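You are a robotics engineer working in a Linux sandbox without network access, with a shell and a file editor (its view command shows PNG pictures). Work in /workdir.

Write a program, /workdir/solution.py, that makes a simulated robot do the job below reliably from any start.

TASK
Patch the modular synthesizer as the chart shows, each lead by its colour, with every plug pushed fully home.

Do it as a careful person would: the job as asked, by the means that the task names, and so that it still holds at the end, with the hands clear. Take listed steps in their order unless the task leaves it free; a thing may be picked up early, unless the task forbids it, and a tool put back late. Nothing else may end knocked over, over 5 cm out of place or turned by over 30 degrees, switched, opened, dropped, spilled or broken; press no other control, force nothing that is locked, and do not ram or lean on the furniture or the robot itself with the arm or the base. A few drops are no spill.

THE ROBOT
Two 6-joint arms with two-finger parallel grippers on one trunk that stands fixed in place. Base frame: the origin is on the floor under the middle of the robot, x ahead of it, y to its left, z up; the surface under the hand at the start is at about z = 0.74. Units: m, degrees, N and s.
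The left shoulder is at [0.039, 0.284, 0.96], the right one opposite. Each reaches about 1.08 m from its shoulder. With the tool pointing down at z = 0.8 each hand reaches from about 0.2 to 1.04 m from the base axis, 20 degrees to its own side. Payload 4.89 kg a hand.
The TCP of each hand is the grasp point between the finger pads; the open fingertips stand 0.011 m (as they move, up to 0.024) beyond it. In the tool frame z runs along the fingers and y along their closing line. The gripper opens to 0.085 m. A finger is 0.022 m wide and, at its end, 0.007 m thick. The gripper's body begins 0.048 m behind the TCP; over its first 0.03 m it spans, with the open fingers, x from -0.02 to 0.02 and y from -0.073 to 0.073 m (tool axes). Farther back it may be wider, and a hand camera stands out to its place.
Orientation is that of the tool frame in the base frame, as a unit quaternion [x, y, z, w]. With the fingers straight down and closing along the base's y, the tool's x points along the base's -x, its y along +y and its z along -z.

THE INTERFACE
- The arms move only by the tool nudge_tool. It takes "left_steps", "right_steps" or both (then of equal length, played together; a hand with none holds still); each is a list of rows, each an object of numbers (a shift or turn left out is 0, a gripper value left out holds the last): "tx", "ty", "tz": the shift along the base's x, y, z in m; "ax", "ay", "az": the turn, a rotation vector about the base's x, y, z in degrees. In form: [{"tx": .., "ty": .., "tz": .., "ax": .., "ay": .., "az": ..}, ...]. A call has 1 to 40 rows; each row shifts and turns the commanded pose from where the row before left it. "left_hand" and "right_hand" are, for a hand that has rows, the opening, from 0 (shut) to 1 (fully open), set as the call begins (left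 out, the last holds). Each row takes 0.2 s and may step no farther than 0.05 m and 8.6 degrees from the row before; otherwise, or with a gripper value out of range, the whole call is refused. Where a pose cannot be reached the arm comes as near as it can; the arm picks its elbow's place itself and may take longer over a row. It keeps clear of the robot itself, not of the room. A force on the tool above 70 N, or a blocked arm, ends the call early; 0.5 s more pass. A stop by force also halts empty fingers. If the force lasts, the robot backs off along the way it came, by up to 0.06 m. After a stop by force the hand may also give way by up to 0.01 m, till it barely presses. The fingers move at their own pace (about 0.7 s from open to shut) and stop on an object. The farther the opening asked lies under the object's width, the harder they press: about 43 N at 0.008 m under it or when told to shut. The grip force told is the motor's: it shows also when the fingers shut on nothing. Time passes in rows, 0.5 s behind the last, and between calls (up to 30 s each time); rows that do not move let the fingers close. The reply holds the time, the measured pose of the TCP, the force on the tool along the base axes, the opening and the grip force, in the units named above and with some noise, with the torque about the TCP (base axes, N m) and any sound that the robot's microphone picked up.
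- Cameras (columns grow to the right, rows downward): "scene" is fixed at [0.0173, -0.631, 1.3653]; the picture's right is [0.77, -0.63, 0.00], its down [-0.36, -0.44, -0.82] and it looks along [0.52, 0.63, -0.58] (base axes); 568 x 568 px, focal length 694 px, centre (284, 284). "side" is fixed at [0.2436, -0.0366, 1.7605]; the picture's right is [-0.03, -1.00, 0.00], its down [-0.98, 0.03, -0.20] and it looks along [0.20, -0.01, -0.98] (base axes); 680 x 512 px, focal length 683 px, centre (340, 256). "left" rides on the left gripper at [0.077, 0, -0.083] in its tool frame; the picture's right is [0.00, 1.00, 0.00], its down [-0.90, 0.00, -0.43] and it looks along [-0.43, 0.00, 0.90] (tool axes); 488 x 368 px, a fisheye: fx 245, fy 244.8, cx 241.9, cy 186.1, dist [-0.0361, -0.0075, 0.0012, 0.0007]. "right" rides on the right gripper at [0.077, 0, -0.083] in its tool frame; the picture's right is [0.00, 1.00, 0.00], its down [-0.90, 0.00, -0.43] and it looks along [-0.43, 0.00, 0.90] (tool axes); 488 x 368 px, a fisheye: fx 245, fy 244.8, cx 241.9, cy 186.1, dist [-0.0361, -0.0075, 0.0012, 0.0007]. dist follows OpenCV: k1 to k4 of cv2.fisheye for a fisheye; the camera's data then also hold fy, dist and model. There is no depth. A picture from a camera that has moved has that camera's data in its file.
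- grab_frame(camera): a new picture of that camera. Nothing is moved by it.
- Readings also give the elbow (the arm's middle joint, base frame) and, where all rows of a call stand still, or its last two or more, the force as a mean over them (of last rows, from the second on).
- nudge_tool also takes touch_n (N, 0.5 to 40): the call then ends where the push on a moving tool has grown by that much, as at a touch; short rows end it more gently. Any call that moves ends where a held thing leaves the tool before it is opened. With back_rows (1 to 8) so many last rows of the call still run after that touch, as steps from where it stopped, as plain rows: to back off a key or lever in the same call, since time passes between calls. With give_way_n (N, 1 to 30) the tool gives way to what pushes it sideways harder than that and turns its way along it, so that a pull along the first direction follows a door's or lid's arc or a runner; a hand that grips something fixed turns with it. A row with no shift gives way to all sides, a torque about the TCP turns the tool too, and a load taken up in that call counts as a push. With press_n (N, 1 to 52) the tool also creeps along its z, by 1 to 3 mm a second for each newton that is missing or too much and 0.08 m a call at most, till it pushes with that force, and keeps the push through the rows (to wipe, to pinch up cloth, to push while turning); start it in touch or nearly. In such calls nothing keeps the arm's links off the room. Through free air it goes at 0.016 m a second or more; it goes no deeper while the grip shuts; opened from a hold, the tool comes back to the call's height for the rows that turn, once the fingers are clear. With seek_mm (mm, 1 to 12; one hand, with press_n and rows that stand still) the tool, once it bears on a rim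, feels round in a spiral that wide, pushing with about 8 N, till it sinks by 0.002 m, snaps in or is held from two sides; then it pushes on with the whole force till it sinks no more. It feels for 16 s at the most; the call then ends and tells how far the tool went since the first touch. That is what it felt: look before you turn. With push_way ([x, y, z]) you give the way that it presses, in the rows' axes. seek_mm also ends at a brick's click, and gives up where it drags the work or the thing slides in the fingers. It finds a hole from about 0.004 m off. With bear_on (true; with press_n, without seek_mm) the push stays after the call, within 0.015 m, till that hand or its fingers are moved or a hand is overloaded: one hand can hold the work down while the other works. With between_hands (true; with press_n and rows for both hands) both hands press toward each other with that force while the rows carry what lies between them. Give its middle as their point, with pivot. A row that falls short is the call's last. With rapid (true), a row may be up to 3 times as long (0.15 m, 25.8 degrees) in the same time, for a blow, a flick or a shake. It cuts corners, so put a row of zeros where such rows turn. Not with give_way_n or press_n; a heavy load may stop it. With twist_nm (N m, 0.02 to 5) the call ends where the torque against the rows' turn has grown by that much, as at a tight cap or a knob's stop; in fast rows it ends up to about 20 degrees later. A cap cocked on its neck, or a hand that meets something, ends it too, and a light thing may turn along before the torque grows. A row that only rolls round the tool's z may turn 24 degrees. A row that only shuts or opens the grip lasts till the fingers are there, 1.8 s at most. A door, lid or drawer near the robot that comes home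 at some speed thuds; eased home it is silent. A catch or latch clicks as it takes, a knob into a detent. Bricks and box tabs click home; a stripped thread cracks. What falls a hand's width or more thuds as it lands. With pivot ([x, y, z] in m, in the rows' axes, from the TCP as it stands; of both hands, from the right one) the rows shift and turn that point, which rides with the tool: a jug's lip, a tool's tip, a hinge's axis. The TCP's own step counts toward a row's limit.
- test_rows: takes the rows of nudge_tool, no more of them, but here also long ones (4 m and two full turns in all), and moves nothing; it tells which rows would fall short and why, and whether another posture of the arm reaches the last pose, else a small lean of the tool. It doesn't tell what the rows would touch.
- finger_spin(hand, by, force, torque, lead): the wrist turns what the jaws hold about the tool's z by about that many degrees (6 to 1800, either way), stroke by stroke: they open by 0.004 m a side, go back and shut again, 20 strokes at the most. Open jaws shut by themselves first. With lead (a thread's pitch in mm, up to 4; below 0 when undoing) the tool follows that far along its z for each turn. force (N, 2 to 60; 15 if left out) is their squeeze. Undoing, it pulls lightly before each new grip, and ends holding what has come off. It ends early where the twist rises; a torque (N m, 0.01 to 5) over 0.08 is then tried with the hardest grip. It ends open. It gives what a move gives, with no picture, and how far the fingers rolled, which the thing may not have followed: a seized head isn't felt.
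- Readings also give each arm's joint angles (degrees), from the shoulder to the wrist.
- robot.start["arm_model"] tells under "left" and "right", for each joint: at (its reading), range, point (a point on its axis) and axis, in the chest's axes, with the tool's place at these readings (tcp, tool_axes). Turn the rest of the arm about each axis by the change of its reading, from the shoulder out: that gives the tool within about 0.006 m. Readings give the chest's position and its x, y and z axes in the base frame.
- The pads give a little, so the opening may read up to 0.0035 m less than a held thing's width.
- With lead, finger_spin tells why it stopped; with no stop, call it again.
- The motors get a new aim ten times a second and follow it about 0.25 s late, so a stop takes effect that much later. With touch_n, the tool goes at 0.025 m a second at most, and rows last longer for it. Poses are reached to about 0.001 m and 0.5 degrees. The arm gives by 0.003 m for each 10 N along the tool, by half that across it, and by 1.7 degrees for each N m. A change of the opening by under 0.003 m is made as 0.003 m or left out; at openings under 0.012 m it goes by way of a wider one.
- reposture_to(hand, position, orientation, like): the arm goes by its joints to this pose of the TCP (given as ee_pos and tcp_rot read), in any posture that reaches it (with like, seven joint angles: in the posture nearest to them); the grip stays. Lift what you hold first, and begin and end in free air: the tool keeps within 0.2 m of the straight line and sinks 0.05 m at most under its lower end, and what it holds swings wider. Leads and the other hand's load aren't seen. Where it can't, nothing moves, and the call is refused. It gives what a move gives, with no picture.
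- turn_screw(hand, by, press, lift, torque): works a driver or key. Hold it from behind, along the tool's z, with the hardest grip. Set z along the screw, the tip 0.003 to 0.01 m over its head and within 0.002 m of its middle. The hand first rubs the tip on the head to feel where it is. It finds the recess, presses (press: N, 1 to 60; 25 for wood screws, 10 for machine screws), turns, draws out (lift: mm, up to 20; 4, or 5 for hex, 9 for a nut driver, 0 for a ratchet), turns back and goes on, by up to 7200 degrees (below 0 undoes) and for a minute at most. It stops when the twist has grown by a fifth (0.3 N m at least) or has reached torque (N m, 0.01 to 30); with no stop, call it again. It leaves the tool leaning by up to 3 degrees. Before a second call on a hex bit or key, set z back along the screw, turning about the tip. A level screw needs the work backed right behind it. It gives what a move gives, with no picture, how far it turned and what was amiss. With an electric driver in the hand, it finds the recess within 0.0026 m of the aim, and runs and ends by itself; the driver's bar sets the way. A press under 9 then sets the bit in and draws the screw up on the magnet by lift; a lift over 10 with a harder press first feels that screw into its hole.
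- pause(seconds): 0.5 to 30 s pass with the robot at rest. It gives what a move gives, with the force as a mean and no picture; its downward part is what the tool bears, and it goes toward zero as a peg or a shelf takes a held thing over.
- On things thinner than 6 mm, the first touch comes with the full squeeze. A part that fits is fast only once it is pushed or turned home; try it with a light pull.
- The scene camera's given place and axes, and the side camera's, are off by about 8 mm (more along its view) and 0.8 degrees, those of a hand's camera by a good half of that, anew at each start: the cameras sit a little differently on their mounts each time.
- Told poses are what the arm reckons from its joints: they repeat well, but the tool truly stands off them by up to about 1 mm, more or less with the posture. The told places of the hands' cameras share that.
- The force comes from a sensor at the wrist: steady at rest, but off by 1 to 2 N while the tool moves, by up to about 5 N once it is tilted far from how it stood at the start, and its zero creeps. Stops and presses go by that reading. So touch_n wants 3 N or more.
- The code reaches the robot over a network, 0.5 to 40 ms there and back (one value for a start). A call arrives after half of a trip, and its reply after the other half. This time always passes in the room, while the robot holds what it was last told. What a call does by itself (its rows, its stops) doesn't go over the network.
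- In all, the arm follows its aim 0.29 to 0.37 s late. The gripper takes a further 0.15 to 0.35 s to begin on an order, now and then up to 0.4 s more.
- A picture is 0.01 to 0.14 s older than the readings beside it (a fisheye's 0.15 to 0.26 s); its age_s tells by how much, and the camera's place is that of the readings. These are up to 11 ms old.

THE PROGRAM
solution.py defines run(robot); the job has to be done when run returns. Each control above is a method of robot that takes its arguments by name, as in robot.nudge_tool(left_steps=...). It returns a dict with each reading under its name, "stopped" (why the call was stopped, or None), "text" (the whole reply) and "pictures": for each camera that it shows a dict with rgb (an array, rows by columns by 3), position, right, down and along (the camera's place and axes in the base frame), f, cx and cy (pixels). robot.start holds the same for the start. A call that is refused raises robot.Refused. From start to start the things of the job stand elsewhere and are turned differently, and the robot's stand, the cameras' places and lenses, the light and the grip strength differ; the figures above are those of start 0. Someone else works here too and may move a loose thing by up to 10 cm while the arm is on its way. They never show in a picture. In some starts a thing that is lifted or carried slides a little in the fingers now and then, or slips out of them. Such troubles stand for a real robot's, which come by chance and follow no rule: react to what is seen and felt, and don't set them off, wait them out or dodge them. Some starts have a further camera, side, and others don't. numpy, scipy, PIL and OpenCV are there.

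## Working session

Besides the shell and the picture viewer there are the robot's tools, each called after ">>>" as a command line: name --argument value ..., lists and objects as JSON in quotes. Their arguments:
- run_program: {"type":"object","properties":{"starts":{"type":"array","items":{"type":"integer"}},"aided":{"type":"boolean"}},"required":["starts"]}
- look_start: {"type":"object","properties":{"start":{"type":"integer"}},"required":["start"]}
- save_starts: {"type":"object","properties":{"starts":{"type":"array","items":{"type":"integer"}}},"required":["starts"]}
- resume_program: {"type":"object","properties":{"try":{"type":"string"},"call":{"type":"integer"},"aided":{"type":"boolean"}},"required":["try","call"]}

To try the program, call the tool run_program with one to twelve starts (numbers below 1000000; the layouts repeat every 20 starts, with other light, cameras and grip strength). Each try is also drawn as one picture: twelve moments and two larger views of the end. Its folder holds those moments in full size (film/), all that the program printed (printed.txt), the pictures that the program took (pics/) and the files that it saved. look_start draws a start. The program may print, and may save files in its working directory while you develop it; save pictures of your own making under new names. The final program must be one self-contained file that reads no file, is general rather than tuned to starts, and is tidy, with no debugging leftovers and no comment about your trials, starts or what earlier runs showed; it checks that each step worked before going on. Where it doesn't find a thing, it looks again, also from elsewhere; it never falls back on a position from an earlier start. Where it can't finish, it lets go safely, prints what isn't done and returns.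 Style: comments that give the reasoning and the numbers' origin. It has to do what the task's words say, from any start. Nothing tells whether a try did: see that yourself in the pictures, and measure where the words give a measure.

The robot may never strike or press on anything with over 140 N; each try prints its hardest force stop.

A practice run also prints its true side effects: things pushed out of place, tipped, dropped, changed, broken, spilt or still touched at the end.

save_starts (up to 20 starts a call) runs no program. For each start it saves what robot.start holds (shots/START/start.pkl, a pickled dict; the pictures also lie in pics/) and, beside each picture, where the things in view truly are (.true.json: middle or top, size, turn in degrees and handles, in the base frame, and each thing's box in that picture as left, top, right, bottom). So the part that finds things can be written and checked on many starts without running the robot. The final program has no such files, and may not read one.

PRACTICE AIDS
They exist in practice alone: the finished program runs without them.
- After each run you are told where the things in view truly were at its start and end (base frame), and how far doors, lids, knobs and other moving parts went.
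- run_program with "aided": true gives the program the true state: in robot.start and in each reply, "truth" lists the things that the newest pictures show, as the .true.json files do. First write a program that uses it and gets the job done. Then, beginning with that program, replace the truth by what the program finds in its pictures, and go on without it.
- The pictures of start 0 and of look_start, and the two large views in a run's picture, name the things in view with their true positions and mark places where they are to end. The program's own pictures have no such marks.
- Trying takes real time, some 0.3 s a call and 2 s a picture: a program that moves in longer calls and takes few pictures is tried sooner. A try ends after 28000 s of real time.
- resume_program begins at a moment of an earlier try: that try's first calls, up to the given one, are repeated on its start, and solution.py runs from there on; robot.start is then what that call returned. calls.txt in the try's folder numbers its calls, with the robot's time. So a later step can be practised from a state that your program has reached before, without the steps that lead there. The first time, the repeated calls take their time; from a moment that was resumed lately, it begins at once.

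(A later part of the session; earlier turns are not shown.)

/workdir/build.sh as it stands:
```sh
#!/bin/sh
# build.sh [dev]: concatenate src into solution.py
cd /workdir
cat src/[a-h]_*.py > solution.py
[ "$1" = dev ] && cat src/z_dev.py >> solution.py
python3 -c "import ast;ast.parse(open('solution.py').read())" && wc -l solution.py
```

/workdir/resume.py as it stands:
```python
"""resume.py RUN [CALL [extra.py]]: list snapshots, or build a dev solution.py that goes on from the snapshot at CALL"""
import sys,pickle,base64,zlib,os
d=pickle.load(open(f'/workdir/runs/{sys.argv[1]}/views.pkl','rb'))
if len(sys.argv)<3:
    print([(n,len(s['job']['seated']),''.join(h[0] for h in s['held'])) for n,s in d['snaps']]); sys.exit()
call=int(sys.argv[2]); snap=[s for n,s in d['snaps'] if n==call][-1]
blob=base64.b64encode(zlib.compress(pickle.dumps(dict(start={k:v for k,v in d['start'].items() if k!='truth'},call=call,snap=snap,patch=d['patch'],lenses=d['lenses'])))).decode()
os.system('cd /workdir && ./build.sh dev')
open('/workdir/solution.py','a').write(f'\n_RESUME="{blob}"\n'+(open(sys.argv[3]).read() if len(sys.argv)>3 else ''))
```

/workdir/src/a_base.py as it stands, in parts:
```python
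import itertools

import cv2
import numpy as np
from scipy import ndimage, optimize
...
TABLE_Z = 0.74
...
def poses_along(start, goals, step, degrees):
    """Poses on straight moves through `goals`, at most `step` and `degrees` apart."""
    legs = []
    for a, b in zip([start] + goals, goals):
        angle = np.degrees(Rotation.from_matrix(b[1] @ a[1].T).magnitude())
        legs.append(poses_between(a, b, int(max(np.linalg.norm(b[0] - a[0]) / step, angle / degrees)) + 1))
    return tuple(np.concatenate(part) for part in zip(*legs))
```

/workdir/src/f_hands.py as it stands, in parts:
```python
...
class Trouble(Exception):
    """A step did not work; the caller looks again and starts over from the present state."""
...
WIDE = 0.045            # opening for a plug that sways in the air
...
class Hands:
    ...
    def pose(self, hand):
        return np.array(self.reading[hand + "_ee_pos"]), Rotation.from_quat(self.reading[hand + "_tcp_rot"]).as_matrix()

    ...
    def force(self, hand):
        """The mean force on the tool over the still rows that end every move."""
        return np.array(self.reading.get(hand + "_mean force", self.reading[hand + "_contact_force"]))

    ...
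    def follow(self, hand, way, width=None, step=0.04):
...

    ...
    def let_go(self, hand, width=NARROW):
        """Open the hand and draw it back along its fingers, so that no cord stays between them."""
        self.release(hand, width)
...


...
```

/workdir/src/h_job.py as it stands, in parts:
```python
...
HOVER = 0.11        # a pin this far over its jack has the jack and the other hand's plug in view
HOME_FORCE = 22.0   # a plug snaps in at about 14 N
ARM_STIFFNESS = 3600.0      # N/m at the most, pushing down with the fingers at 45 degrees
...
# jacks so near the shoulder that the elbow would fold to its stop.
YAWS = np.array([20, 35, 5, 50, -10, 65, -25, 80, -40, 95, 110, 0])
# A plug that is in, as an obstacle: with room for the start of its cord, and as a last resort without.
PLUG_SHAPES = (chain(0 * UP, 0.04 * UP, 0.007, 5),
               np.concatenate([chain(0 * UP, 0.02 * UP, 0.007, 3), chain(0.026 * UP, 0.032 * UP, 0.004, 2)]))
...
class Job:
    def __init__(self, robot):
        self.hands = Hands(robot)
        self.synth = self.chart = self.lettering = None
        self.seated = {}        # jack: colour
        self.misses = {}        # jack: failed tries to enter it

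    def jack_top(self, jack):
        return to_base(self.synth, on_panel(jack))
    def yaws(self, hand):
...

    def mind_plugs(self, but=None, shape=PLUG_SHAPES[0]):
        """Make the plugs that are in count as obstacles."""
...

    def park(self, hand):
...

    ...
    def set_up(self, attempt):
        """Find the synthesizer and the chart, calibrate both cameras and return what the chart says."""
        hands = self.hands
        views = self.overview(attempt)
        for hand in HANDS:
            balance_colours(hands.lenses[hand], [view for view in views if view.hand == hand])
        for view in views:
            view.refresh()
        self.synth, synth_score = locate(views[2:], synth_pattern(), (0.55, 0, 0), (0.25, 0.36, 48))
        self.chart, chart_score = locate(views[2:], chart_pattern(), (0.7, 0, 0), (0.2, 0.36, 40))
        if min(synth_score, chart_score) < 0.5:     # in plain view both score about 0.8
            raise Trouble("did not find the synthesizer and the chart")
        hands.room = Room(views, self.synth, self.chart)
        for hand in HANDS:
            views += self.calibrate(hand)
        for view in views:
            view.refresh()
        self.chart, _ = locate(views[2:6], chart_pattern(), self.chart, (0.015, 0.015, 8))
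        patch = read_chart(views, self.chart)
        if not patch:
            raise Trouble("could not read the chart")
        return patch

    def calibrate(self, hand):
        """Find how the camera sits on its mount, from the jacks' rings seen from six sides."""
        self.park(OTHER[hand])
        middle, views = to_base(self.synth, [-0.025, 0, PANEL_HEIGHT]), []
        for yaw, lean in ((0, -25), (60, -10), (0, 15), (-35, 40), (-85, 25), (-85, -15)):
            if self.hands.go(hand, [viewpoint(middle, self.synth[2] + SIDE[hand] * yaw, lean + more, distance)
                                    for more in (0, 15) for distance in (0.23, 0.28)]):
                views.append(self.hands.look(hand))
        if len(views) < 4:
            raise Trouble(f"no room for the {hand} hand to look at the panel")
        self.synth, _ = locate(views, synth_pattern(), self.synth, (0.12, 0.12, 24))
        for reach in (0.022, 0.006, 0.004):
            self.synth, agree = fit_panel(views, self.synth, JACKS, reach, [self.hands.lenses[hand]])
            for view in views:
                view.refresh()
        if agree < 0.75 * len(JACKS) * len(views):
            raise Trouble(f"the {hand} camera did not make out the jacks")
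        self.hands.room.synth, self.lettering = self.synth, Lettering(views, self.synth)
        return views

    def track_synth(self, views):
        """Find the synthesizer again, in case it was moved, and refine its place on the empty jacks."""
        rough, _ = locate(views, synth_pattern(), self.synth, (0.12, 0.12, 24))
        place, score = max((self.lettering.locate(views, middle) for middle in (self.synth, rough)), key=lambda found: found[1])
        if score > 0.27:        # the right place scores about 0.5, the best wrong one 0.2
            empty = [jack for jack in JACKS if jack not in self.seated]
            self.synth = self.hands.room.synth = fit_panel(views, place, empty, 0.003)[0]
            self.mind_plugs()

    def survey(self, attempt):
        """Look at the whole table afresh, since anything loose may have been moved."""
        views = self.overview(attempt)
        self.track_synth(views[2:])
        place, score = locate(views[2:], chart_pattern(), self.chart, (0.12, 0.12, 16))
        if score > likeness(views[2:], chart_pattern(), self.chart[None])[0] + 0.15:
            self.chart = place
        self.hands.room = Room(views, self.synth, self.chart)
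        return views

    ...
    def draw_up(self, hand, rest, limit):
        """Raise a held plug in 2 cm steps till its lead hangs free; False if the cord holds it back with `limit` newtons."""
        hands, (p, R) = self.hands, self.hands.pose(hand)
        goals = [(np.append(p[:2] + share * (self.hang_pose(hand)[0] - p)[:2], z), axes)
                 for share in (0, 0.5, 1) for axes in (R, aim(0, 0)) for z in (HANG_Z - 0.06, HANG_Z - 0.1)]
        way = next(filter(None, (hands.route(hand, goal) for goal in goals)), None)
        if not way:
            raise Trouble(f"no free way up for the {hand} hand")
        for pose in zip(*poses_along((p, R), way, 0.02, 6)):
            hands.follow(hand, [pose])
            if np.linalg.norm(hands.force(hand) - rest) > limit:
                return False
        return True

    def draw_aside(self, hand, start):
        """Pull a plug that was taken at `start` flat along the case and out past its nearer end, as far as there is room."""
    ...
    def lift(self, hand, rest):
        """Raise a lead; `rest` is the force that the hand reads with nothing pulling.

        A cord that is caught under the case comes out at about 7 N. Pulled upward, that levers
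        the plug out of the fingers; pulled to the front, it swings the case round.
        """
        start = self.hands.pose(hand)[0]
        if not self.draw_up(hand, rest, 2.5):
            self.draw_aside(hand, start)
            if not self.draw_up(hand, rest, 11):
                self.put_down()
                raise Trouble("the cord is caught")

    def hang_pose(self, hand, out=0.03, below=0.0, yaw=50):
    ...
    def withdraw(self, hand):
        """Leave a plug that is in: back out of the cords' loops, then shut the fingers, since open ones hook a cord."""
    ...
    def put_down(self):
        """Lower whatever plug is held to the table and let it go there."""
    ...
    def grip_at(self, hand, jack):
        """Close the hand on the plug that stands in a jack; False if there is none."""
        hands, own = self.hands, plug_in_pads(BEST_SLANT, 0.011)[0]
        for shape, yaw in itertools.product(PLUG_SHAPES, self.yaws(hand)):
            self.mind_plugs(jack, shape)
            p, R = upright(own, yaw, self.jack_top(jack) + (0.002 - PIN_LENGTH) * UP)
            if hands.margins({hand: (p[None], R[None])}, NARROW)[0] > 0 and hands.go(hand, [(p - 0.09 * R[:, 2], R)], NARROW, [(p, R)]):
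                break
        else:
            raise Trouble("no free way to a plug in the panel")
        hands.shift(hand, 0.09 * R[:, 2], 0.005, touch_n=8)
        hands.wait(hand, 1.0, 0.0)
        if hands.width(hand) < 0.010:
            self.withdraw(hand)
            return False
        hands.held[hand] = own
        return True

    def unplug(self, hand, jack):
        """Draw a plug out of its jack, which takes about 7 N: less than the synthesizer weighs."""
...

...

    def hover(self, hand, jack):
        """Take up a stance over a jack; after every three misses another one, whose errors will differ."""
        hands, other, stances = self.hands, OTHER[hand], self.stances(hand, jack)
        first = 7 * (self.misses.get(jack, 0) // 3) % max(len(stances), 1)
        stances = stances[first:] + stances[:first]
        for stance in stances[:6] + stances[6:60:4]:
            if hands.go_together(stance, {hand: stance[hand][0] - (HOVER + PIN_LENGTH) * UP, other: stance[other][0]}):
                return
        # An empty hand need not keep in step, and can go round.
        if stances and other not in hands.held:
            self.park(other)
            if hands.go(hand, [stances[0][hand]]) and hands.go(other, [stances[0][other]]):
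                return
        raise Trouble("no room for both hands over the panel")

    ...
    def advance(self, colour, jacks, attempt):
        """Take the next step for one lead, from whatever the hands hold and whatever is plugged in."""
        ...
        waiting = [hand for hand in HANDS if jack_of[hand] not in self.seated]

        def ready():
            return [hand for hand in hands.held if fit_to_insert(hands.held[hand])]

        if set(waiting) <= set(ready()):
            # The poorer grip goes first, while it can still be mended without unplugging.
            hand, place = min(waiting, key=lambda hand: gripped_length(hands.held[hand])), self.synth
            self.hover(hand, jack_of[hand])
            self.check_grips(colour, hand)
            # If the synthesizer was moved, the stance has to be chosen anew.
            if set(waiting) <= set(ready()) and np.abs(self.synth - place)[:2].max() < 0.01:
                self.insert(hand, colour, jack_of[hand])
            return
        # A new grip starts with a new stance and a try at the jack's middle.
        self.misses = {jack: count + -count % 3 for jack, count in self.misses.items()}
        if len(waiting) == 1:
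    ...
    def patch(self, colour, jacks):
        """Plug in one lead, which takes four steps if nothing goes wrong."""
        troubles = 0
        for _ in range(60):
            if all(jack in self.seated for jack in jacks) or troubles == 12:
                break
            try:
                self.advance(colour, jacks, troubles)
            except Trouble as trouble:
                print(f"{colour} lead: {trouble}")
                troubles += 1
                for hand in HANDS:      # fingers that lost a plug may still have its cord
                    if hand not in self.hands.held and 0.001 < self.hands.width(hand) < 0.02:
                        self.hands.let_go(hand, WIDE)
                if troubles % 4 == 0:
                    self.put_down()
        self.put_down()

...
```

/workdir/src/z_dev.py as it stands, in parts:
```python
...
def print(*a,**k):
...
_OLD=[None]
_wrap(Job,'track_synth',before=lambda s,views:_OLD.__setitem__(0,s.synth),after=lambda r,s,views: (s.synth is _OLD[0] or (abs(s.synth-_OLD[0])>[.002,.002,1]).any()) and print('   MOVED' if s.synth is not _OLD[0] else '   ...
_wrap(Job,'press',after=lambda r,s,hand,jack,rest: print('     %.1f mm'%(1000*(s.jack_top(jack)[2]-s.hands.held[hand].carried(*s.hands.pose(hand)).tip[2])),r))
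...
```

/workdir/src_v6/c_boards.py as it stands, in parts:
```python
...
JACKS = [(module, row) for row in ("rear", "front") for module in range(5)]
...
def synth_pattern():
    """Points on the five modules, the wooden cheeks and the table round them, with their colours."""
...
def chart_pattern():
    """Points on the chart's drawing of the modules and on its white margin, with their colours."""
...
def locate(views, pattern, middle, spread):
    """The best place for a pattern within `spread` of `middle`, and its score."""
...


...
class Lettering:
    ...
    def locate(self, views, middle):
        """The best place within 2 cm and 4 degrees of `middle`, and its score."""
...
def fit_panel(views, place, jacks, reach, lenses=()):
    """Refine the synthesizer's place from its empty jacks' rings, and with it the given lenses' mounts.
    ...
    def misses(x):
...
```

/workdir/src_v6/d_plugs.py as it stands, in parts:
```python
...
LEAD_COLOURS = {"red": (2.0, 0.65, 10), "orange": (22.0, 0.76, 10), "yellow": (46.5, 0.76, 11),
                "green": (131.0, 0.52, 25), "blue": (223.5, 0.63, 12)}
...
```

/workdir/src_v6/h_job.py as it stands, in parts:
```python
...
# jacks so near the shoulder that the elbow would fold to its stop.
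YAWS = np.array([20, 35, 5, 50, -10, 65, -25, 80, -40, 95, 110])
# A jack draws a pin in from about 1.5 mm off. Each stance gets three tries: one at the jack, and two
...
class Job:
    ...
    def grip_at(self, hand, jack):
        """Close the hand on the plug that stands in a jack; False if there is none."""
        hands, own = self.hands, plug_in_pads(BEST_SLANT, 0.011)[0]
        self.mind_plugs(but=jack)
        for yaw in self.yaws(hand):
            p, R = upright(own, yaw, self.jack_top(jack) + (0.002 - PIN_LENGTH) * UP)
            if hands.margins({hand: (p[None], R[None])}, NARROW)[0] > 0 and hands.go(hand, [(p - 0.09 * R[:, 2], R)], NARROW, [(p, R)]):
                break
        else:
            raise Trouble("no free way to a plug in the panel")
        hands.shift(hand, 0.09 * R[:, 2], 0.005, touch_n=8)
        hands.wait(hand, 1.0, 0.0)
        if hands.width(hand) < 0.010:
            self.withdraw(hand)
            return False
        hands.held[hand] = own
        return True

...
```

```bash
cd /workdir && python3 resume.py 037_start24; cat > x3.py <<'EOF'
_insp=Job.inspect; _DONE=[]
def _insp2(s,attempt):
    if not _DONE:
        _DONE.append(1); jack=(2,'rear')
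        s.survey(0); s.park('right'); s.unplug('left',jack); print('x unplugged',s.hands.held.keys(),s.hands.pose('left')[0])
        s.withdraw('left'); s.seated[jack]='blue'; s.mind_plugs()
    return _insp(s,attempt)
Job.inspect=_insp2
EOF
```

```text
[(58, 0, ''), (115, 0, 'l'), (133, 0, 'lr'), (161, 1, 'r'), (189, 2, ''), (246, 2, 'r'), (265, 2, 'rl'), (293, 3, 'l'), (320, 4, ''), (377, 4, 'r'), (403, 4, 'rl'), (427, 4, 'lr'), (454, 5, 'r'), (481, 6, ''), (538, 6, 'l'), (556, 6, 'lr'), (584, 7, 'r'), (611, 8, ''), (675, 8, 'l'), (693, 8, 'lr'), (720, 9, 'r')]
```

```bash
cd /workdir && python3 resume.py 037_start24 720 x3.py
```

```text
1819 solution.py
```

>>> resume_program --try "037_start24" --call 720 --aided true

```text
start 24: the program ran to its end; ended at 8127 s after 4970 calls; force stops 0; side effects: none; picture: runs/038_start24/film.png
truly, at the start (base frame, m): yellow lead middle [0.45, 0.166, 0.743]; yellow plug middle [0.352, 0.192, 0.746], turned -94.0 degrees; yellow plug middle [0.35, 0.152, 0.746], turned -94.0 degrees; green lead middle [0.587, -0.34, 0.743]; green plug middle [0.512, -0.271, 0.746], turned -121.0 degrees; green plug middle [0.491, -0.305, 0.746], turned -121.0 degrees; red lead middle [0.603, 0.294, 0.743]; red plug middle [0.504, 0.317, 0.746], turned -91.0 degrees; red plug middle [0.503, 0.277, 0.746], turned -91.0 degrees; blue lead middle [0.472, -0.175, 0.743]; blue plug middle [0.369, -0.181, 0.746], turned -67.0 degrees; blue plug middle [0.384, -0.217, 0.746], turned -67.0 degrees; orange lead middle [0.407, -0.005, 0.743]; orange plug middle [0.376, 0.091, 0.746], turned -151.0 degrees; orange plug middle [0.341, 0.072, 0.746], turned -151.0 degrees; modular synthesizer middle [0.559,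 0.006, 0.772], turned -86.0 degrees
truly, at the end (base frame, m): yellow lead middle [0.494, -0.178, 0.864]; yellow plug middle [0.433, -0.166, 0.807], turned -103.0 degrees; yellow plug middle [0.445, -0.219, 0.819], turned -15.0 degrees; green lead middle [0.427, -0.217, 0.839]; green plug middle [0.457, -0.272, 0.832], turned 22.0 degrees; green plug middle [0.472, -0.157, 0.807], turned -179.0 degrees; red lead middle [0.54, -0.241, 0.897]; red plug middle [0.508, -0.317, 0.844], turned 45.0 degrees; red plug middle [0.484, -0.211, 0.819], turned -90.0 degrees; blue lead middle [0.569, -0.332, 0.807]; blue plug middle [0.49, -0.283, 0.831], turned -158.0 degrees; blue plug middle [0.561, -0.279, 0.746], turned -41.0 degrees; orange lead middle [0.501, -0.417, 0.856]; orange plug middle [0.554, -0.487, 0.749], turned 57.0 degrees; orange plug middle [0.469, -0.326, 0.845], turned -111.0 degrees; orange block middle [0.415, -0.46, 0.785], turned -96.0 degrees
 no yellow plug to take
   LOST v576 [0. 0. 0.]
   LOST v591 [0. 0. 0.]
   LOST v602 [0. 0. 0.]
   LOST v616 [0. 0. 0.]
yellow lead: found no yellow plug to take
   LOST v628 [0. 0. 0.]
   LOST v639 [0. 0. 0.]
   LOST v653 [0. 0. 0.]
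   LOST v665 [0. 0. 0.]
yellow lead: found no yellow plug to take
   LOST v676 [0. 0. 0.]
   LOST v689 [0. 0. 0.]
   LOST v693 [0. 0. 0.]
   PROUD orange inf v693
no free way to a plug in the panel
   LOST v701 [0. 0. 0.]
blue lead: found no blue plug to take
   LOST v710 [0. 0. 0.]
   LOST v719 [0. 0. 0.]
   LOST v728 [0. 0. 0.]
   LOST v740 [0. 0. 0.]
blue lead: found no blue plug to take
   LOST v749 [0. 0. 0.]
   LOST v758 [0. 0. 0.]
   LOST v767 [0. 0. 0.]
   LOST v776 [0. 0. 0.]
blue lead: found no blue plug to take
   LOST v785 [0. 0. 0.]
   LOST v794 [0. 0. 0.]
   LOST v803 [0. 0. 0.]
   LOST v812 [0. 0. 0.]
yellow lead: found no yellow plug to take
   LOST v824 [0. 0. 0.]
   LOST v835 [0. 0. 0.]
   LOST v848 [0. 0. 0.]
   LOST v860 [0. 0. 0.]
yellow lead: found no yellow plug to take
   LOST v874 [0. 0. 0.]
   LOST v889 [0. 0. 0.]
   LOST v901 [0. 0. 0.]
   LOST v915 [0. 0. 0.]
yellow lead: found no yellow plug to take
   LOST v929 [0. 0. 0.]
   LOST v941 [0. 0. 0.]
   LOST v955 [0. 0. 0.]
   LOST v970 [0. 0. 0.]
   LOST v974 [0. 0. 0.]
   PROUD orange inf v974
no free way to a plug in the panel
   LOST v982 [0. 0. 0.]
blue lead: found no blue plug to take
   LOST v991 [0. 0. 0.]
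   LOST v1000 [0. 0. 0.]
   LOST v1009 [0. 0. 0.]
   LOST v1018 [0. 0. 0.]
blue lead: found no blue plug to take
   LOST v1027 [0. 0. 0.]
   LOST v1036 [0. 0. 0.]
   LOST v1045 [0. 0. 0.]
   LOST v1054 [0. 0. 0.]
blue lead: found no blue plug to take
   LOST v1063 [0. 0. 0.]
   LOST v1072 [0. 0. 0.]
   LOST v1081 [0. 0. 0.]
   LOST v1090 [0. 0. 0.]
yellow lead: the right hand missed the yellow plug
   LOST v1100 [0. 0. 0.]
yellow lead: found no yellow plug to take
   LOST v1110 [0. 0. 0.]
   LOST v1122 [0. 0. 0.]
   LOST v1131 [0. 0. 0.]
   LOST v1142 [0. 0. 0.]
yellow lead: found no yellow plug to take
   LOST v1154 [0. 0. 0.]
   LOST v1166 [0. 0. 0.]
   LOST v1179 [0. 0. 0.]
   LOST v1190 [0. 0. 0.]
yellow lead: found no yellow plug to take
   LOST v1202 [0. 0. 0.]
   LOST v1216 [0. 0. 0.]
   LOST v1230 [0. 0. 0.]
   LOST v1234 [0. 0. 0.]
   PROUD orange inf v1234
no free way to a plug in the panel
Not done: these leads are not in: yellow, blue.
synth moved [ -57. -276.    8.]
plug z 0.746 0.845
seated 6 pecks 2 takes 3
calls 5690 cpu 1155
```

```bash
cd /workdir; head -50 runs/038_start24/log.txt | cut -c1-170
```

```text
   [call 751 ['heard: pop']]
     up c770 [0.49 0.12 1.16] [ 0.5  0.2 -0.1]
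 take c780 v8 yellow right [ 0.405 -0.012  0.944] 0.98 err [-0.1  0.6  0.9] tilt 20/18 cost -0.96 slant 45 skew 0
   held v9 l [11.9  0.4 30.9] slant 45 lat 0 s 1.01 err [ 0.1  0.3 -0.5] tilt 1/1
   held v9 r [11.8  0.2 31.1] slant 46 lat -0 s 1.08 err [-0.2  0.5 -0.3] tilt 1/1
  insert c793 left (0, 'front') yaw -15
     13.6 mm True
   held v13 r [10.8  0.2 30.9] slant 45 lat -1 s 0.62 err [0.1 0.3 0.5] tilt 1/0
  insert c820 right (1, 'front') yaw 25
     12.8 mm True
   [call 866 ['heard: pop']]
x unplugged dict_keys(['left']) [0.5406 0.0058 0.8519]
     proud blue inf
   PROUD blue inf v29
     proud yellow -0.0014999999999999961
     proud yellow 0.0017500000000000068
     proud orange 0.001000000000000006
     proud orange 0.002250000000000007
     proud green 0.002000000000000007
     proud green 0.0015000000000000065
     proud blue 0.002000000000000007
     proud red 0.001000000000000006
     proud red -0.001249999999999996
   [call 947 ['heard: pop']]
   CAUGHT c955 [ 0.55 -0.11  0.95] [-0.6 -0.2 -4.3]
   [call 958 stopped: row 23 (right hand): touch as was asked]
   ASIDE [ 0.01 -0.1   0.03] [-2.7  7.5 -4.9]
   CAUGHT c960 [ 0.56 -0.2   0.9 ] [-1.5 10.1 -8.3]
blue lead: the cord is caught
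   [call 970 ['heard: pop, thud']]
   LOST v43 [0. 0. 0.]
blue lead: found no blue plug to take
   LOST v52 [0. 0. 0.]
blue lead: found no blue plug to take
   LOST v61 [0. 0. 0.]
blue lead: found no blue plug to take
   LOST v70 [0. 0. 0.]
blue lead: found no blue plug to take
   LOST v79 [0. 0. 0.]
blue lead: found no blue plug to take
   LOST v88 [0. 0. 0.]
blue lead: found no blue plug to take
   LOST v97 [0. 0. 0.]
blue lead: found no blue plug to take
   LOST v106 [0. 0. 0.]
blue lead: found no blue plug to take
   LOST v115 [0. 0. 0.]
blue lead: found no blue plug to take
   LOST v124 [0. 0. 0.]
blue lead: found no blue plug to take
```

View /workdir/runs/038_start24/film.png

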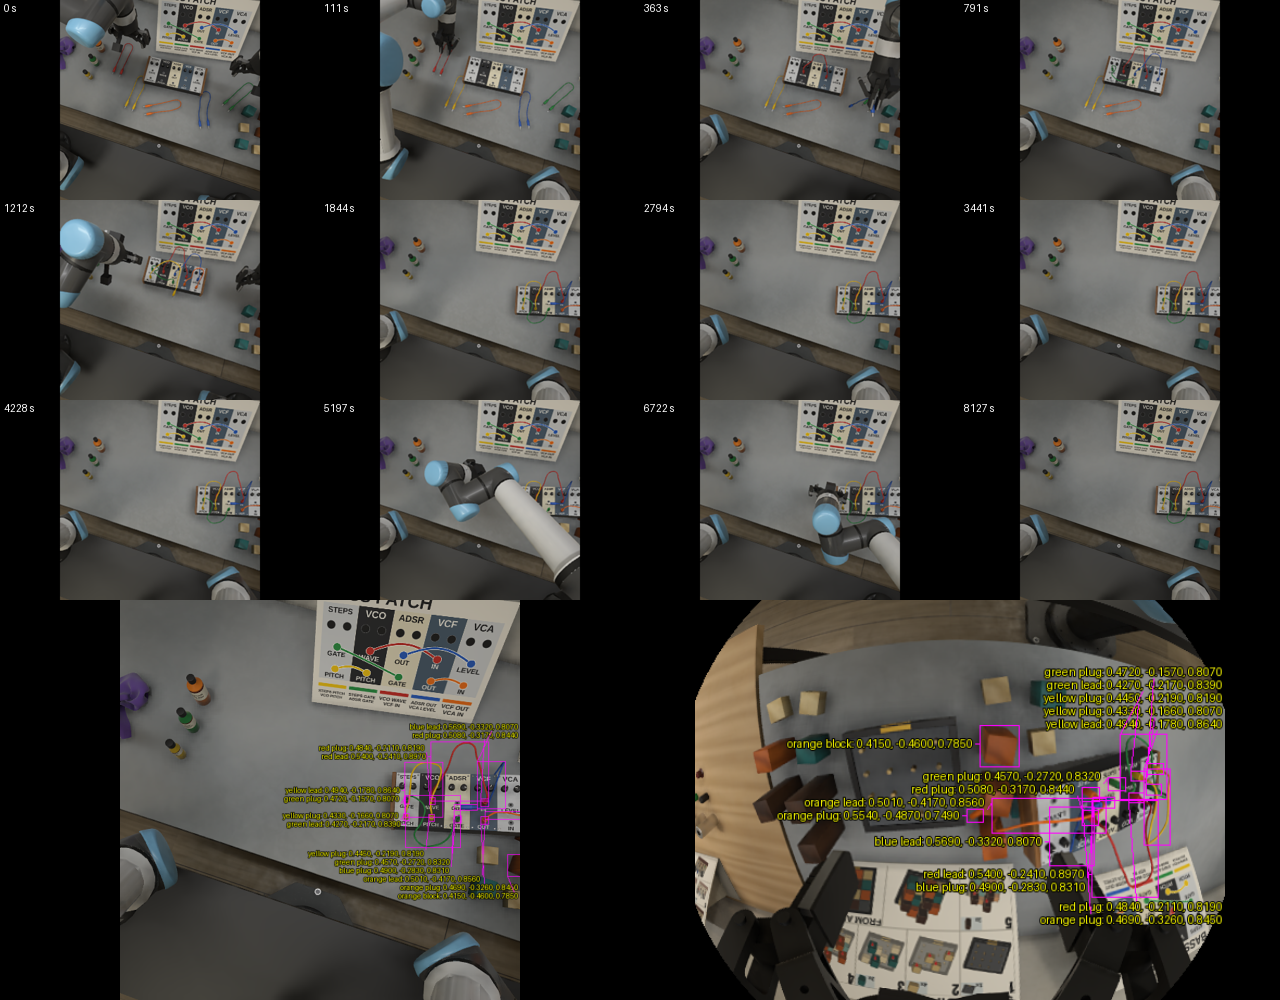

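```bash
cd /workdir && python3 - <<'EOF'
def sub(f,a,b):
    s=open(f).read(); assert s.count(a)==1,(f,a,s.count(a)); open(f,'w').write(s.replace(a,b))
h='src/h_job.py'; f='src/f_hands.py'
sub('src/a_base.py','import itertools\n\nimport cv2\n','import cv2\n')
sub(h,'''        for shape, yaw in itertools.product(PLUG_SHAPES, self.yaws(hand)):
            self.mind_plugs(jack, shape)
''','''        self.mind_plugs(but=jack)
        for yaw in self.yaws(hand):
''')
sub(h,', 95, 110, 0])',', 95, 110])')
sub(h,'''    def track_synth(self, views):
        """Find the synthesizer again, in case it was moved, and refine its place on the empty jacks."""
        rough, _ = locate(views, synth_pattern(), self.synth, (0.12, 0.12, 24))
        place, score = max((self.lettering.locate(views, middle) for middle in (self.synth, rough)), key=lambda found: found[1])
        if score > 0.27:        # the right place scores about 0.5, the best wrong one 0.2
            empty = [jack for jack in JACKS if jack not in self.seated]
            self.synth = self.hands.room.synth = fit_panel(views, place, empty, 0.003)[0]
            self.mind_plugs()
''','''    def track_synth(self, views, spread=MOVED):
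        """Find the synthesizer again, in case it was moved, and refine its place on the empty jacks."""
        rough, _ = locate(views, synth_pattern(), self.synth, spread)
        place, score = max((self.lettering.locate(views, middle) for middle in (self.synth, rough)), key=lambda found: found[1])
        # In full view the right place scores about 0.5 and the best wrong one 0.25. Half a view
        # will do where it only confirms that nothing has moved.
        unmoved = (np.abs(place - self.synth) < (0.004, 0.004, 1.0)).all()
        if score < (0.15 if unmoved else 0.27):
            raise Trouble("lost sight of the synthesizer")
        empty = [jack for jack in JACKS if jack not in self.seated]
        self.synth = self.hands.room.synth = fit_panel(views, place, empty, 0.003)[0]
        self.mind_plugs()
''')
sub(h,'''        self.track_synth(views[2:])
        place, score = locate(views[2:], chart_pattern(), self.chart, (0.12, 0.12, 16))
''','''        self.track_synth(views[2:], ANYWHERE if attempt else MOVED)
        place, score = locate(views[2:], chart_pattern(), self.chart, MOVED)
''')
sub(h,'(0.55, 0, 0), (0.25, 0.36, 48))','(0.55, 0, 0), ANYWHERE)')
sub(h,'(0.7, 0, 0), (0.2, 0.36, 40))','(0.7, 0, 0), ANYWHERE)')
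sub(h,'self.synth, _ = locate(views, synth_pattern(), self.synth, (0.12, 0.12, 24))','self.synth, _ = locate(views, synth_pattern(), self.synth, MOVED)')
sub(h,'''HOME_FORCE =''','''# How far (x, y, yaw) a thing is sought: on all the table within reach, and after a push of up to 10 cm.
ANYWHERE, MOVED = (0.25, 0.36, 48), (0.12, 0.12, 24)
HOME_FORCE =''')
sub(h,'''        """Raise a held plug in 2 cm steps till its lead hangs free; False if the cord holds it back with `limit` newtons."""
''','''        """Raise a held plug in 2 cm steps till its lead hangs free.

        If the cord holds it back with `limit` newtons, the hand comes down again and this returns False.
        """
''')
sub(h,'''        for pose in zip(*poses_along((p, R), way, 0.02, 6)):
            hands.follow(hand, [pose])
            if np.linalg.norm(hands.force(hand) - rest) > limit:
                return False
''','''        steps = list(zip(*poses_along((p, R), way, 0.02, 6)))
        for k, pose in enumerate(steps):
            hands.follow(hand, [pose])
            if np.linalg.norm(hands.force(hand) - rest) > limit:
                hands.follow(hand, steps[k::-1])
                return False
''')
sub(h,'''        the plug out of the fingers; pulled to the front, it swings the case round.
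        """
        start = self.hands.pose(hand)[0]
        if not self.draw_up(hand, rest, 2.5):
            self.draw_aside(hand, start)
            if not self.draw_up(hand, rest, 11):
                self.put_down()
                raise Trouble("the cord is caught")
''','''        the plug out of the fingers; pulled to the front, it swings the case round. A lead that
        is not on the table can only be caught in other leads, whose plugs come out at 7 N too.
        """
        start = self.hands.pose(hand)[0]
        on_table = start[2] < TABLE_Z + 0.04
        if self.draw_up(hand, rest, 2.5 if on_table else 5):
            return
        if on_table:
            self.draw_aside(hand, start)
            if self.draw_up(hand, rest, 11):
                return
        self.hands.let_go(hand, WIDE)
        raise Trouble("the cord is caught")
''')
sub(h,'''    def hover(self, hand, jack):
        """Take up a stance over a jack; after every three misses another one, whose errors will differ."""''','''    def hover(self, hand, jack, attempt):
        """Take up a stance over a jack; after a trouble or three misses another one, whose errors will differ."""''')
sub(h,"first = 7 * (self.misses.get(jack, 0) // 3) %","first = 7 * (attempt + self.misses.get(jack, 0) // 3) %")
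sub(h,"self.hover(hand, jack_of[hand])","self.hover(hand, jack_of[hand], attempt)")
sub(h,'''        self.misses = {}        # jack: failed tries to enter it
''','''        self.misses = {}        # jack: failed tries to enter it
        self.troubles = dict.fromkeys(LEAD_COLOURS, 0)
''')
sub(h,'''        troubles = 0
        for _ in range(60):
            if all(jack in self.seated for jack in jacks) or troubles == 12:
                break
            try:
                self.advance(colour, jacks, troubles)
''','''        for _ in range(60):
            if all(jack in self.seated for jack in jacks) or self.troubles[colour] == 12:
                break
            try:
                self.advance(colour, jacks, self.troubles[colour])
''')
sub(h,"                troubles += 1\n","                self.troubles[colour] += 1\n")
sub(h,"if troubles % 4 == 0:","if self.troubles[colour] % 4 == 0:")
sub('src/z_dev.py',"before=lambda s,views:_OLD.__setitem__(0,s.synth),after=lambda r,s,views:","before=lambda s,views,*a:_OLD.__setitem__(0,s.synth),after=lambda r,s,views,*a:")
sub('src/z_dev.py',"(abs(s.synth-_OLD[0])>[.002,.002,1])","(abs(s.synth-_OLD[0])>[.003,.003,1])")
EOF
./build.sh dev; sed -n '/def patch/,/def inspect/p' src/h_job.py; grep -h "take c" runs/03[67]*/log.txt | awk '{print $4,$5}' | sort | uniq -c | head -0; grep -h "     up" runs/03[67]*/log.txt | cut -c1-80 | sort -k7 | awk 'NR%8==0'
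```

```text
1833 solution.py
    def patch(self, colour, jacks):
        """Plug in one lead, which takes four steps if nothing goes wrong."""
        for _ in range(60):
            if all(jack in self.seated for jack in jacks) or self.troubles[colour] == 12:
                break
            try:
                self.advance(colour, jacks, self.troubles[colour])
            except Trouble as trouble:
                print(f"{colour} lead: {trouble}")
                self.troubles[colour] += 1
                for hand in HANDS:      # fingers that lost a plug may still have its cord
                    if hand not in self.hands.held and 0.001 < self.hands.width(hand) < 0.02:
                        self.hands.let_go(hand, WIDE)
                if self.troubles[colour] % 4 == 0:
                    self.put_down()
        self.put_down()

    def inspect(self, attempt):
     up c115 [0.44 0.28 1.16] [-0.1 -0.   0.1]
     up c555 [0.43 0.09 1.16] [-0.6 -0.2 -0.2]
     up c828 [0.43 0.33 1.16] [0.2 0.  0.3]
     up c1106 [0.34 0.48 1.16] [0.6 0.2 0.2]
     up c402 [ 0.38 -0.15  1.16] [ 0.2 -0.1  0.4]
     up c268 [ 0.38 -0.1   1.16] [-0.2 -0.  -0.4]
     up c256 [ 0.39 -0.26  1.16] [-0.6  0.1  0. ]
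     up c239 [ 0.52 -0.25  1.16] [-1.   0.1 -0.4]
```

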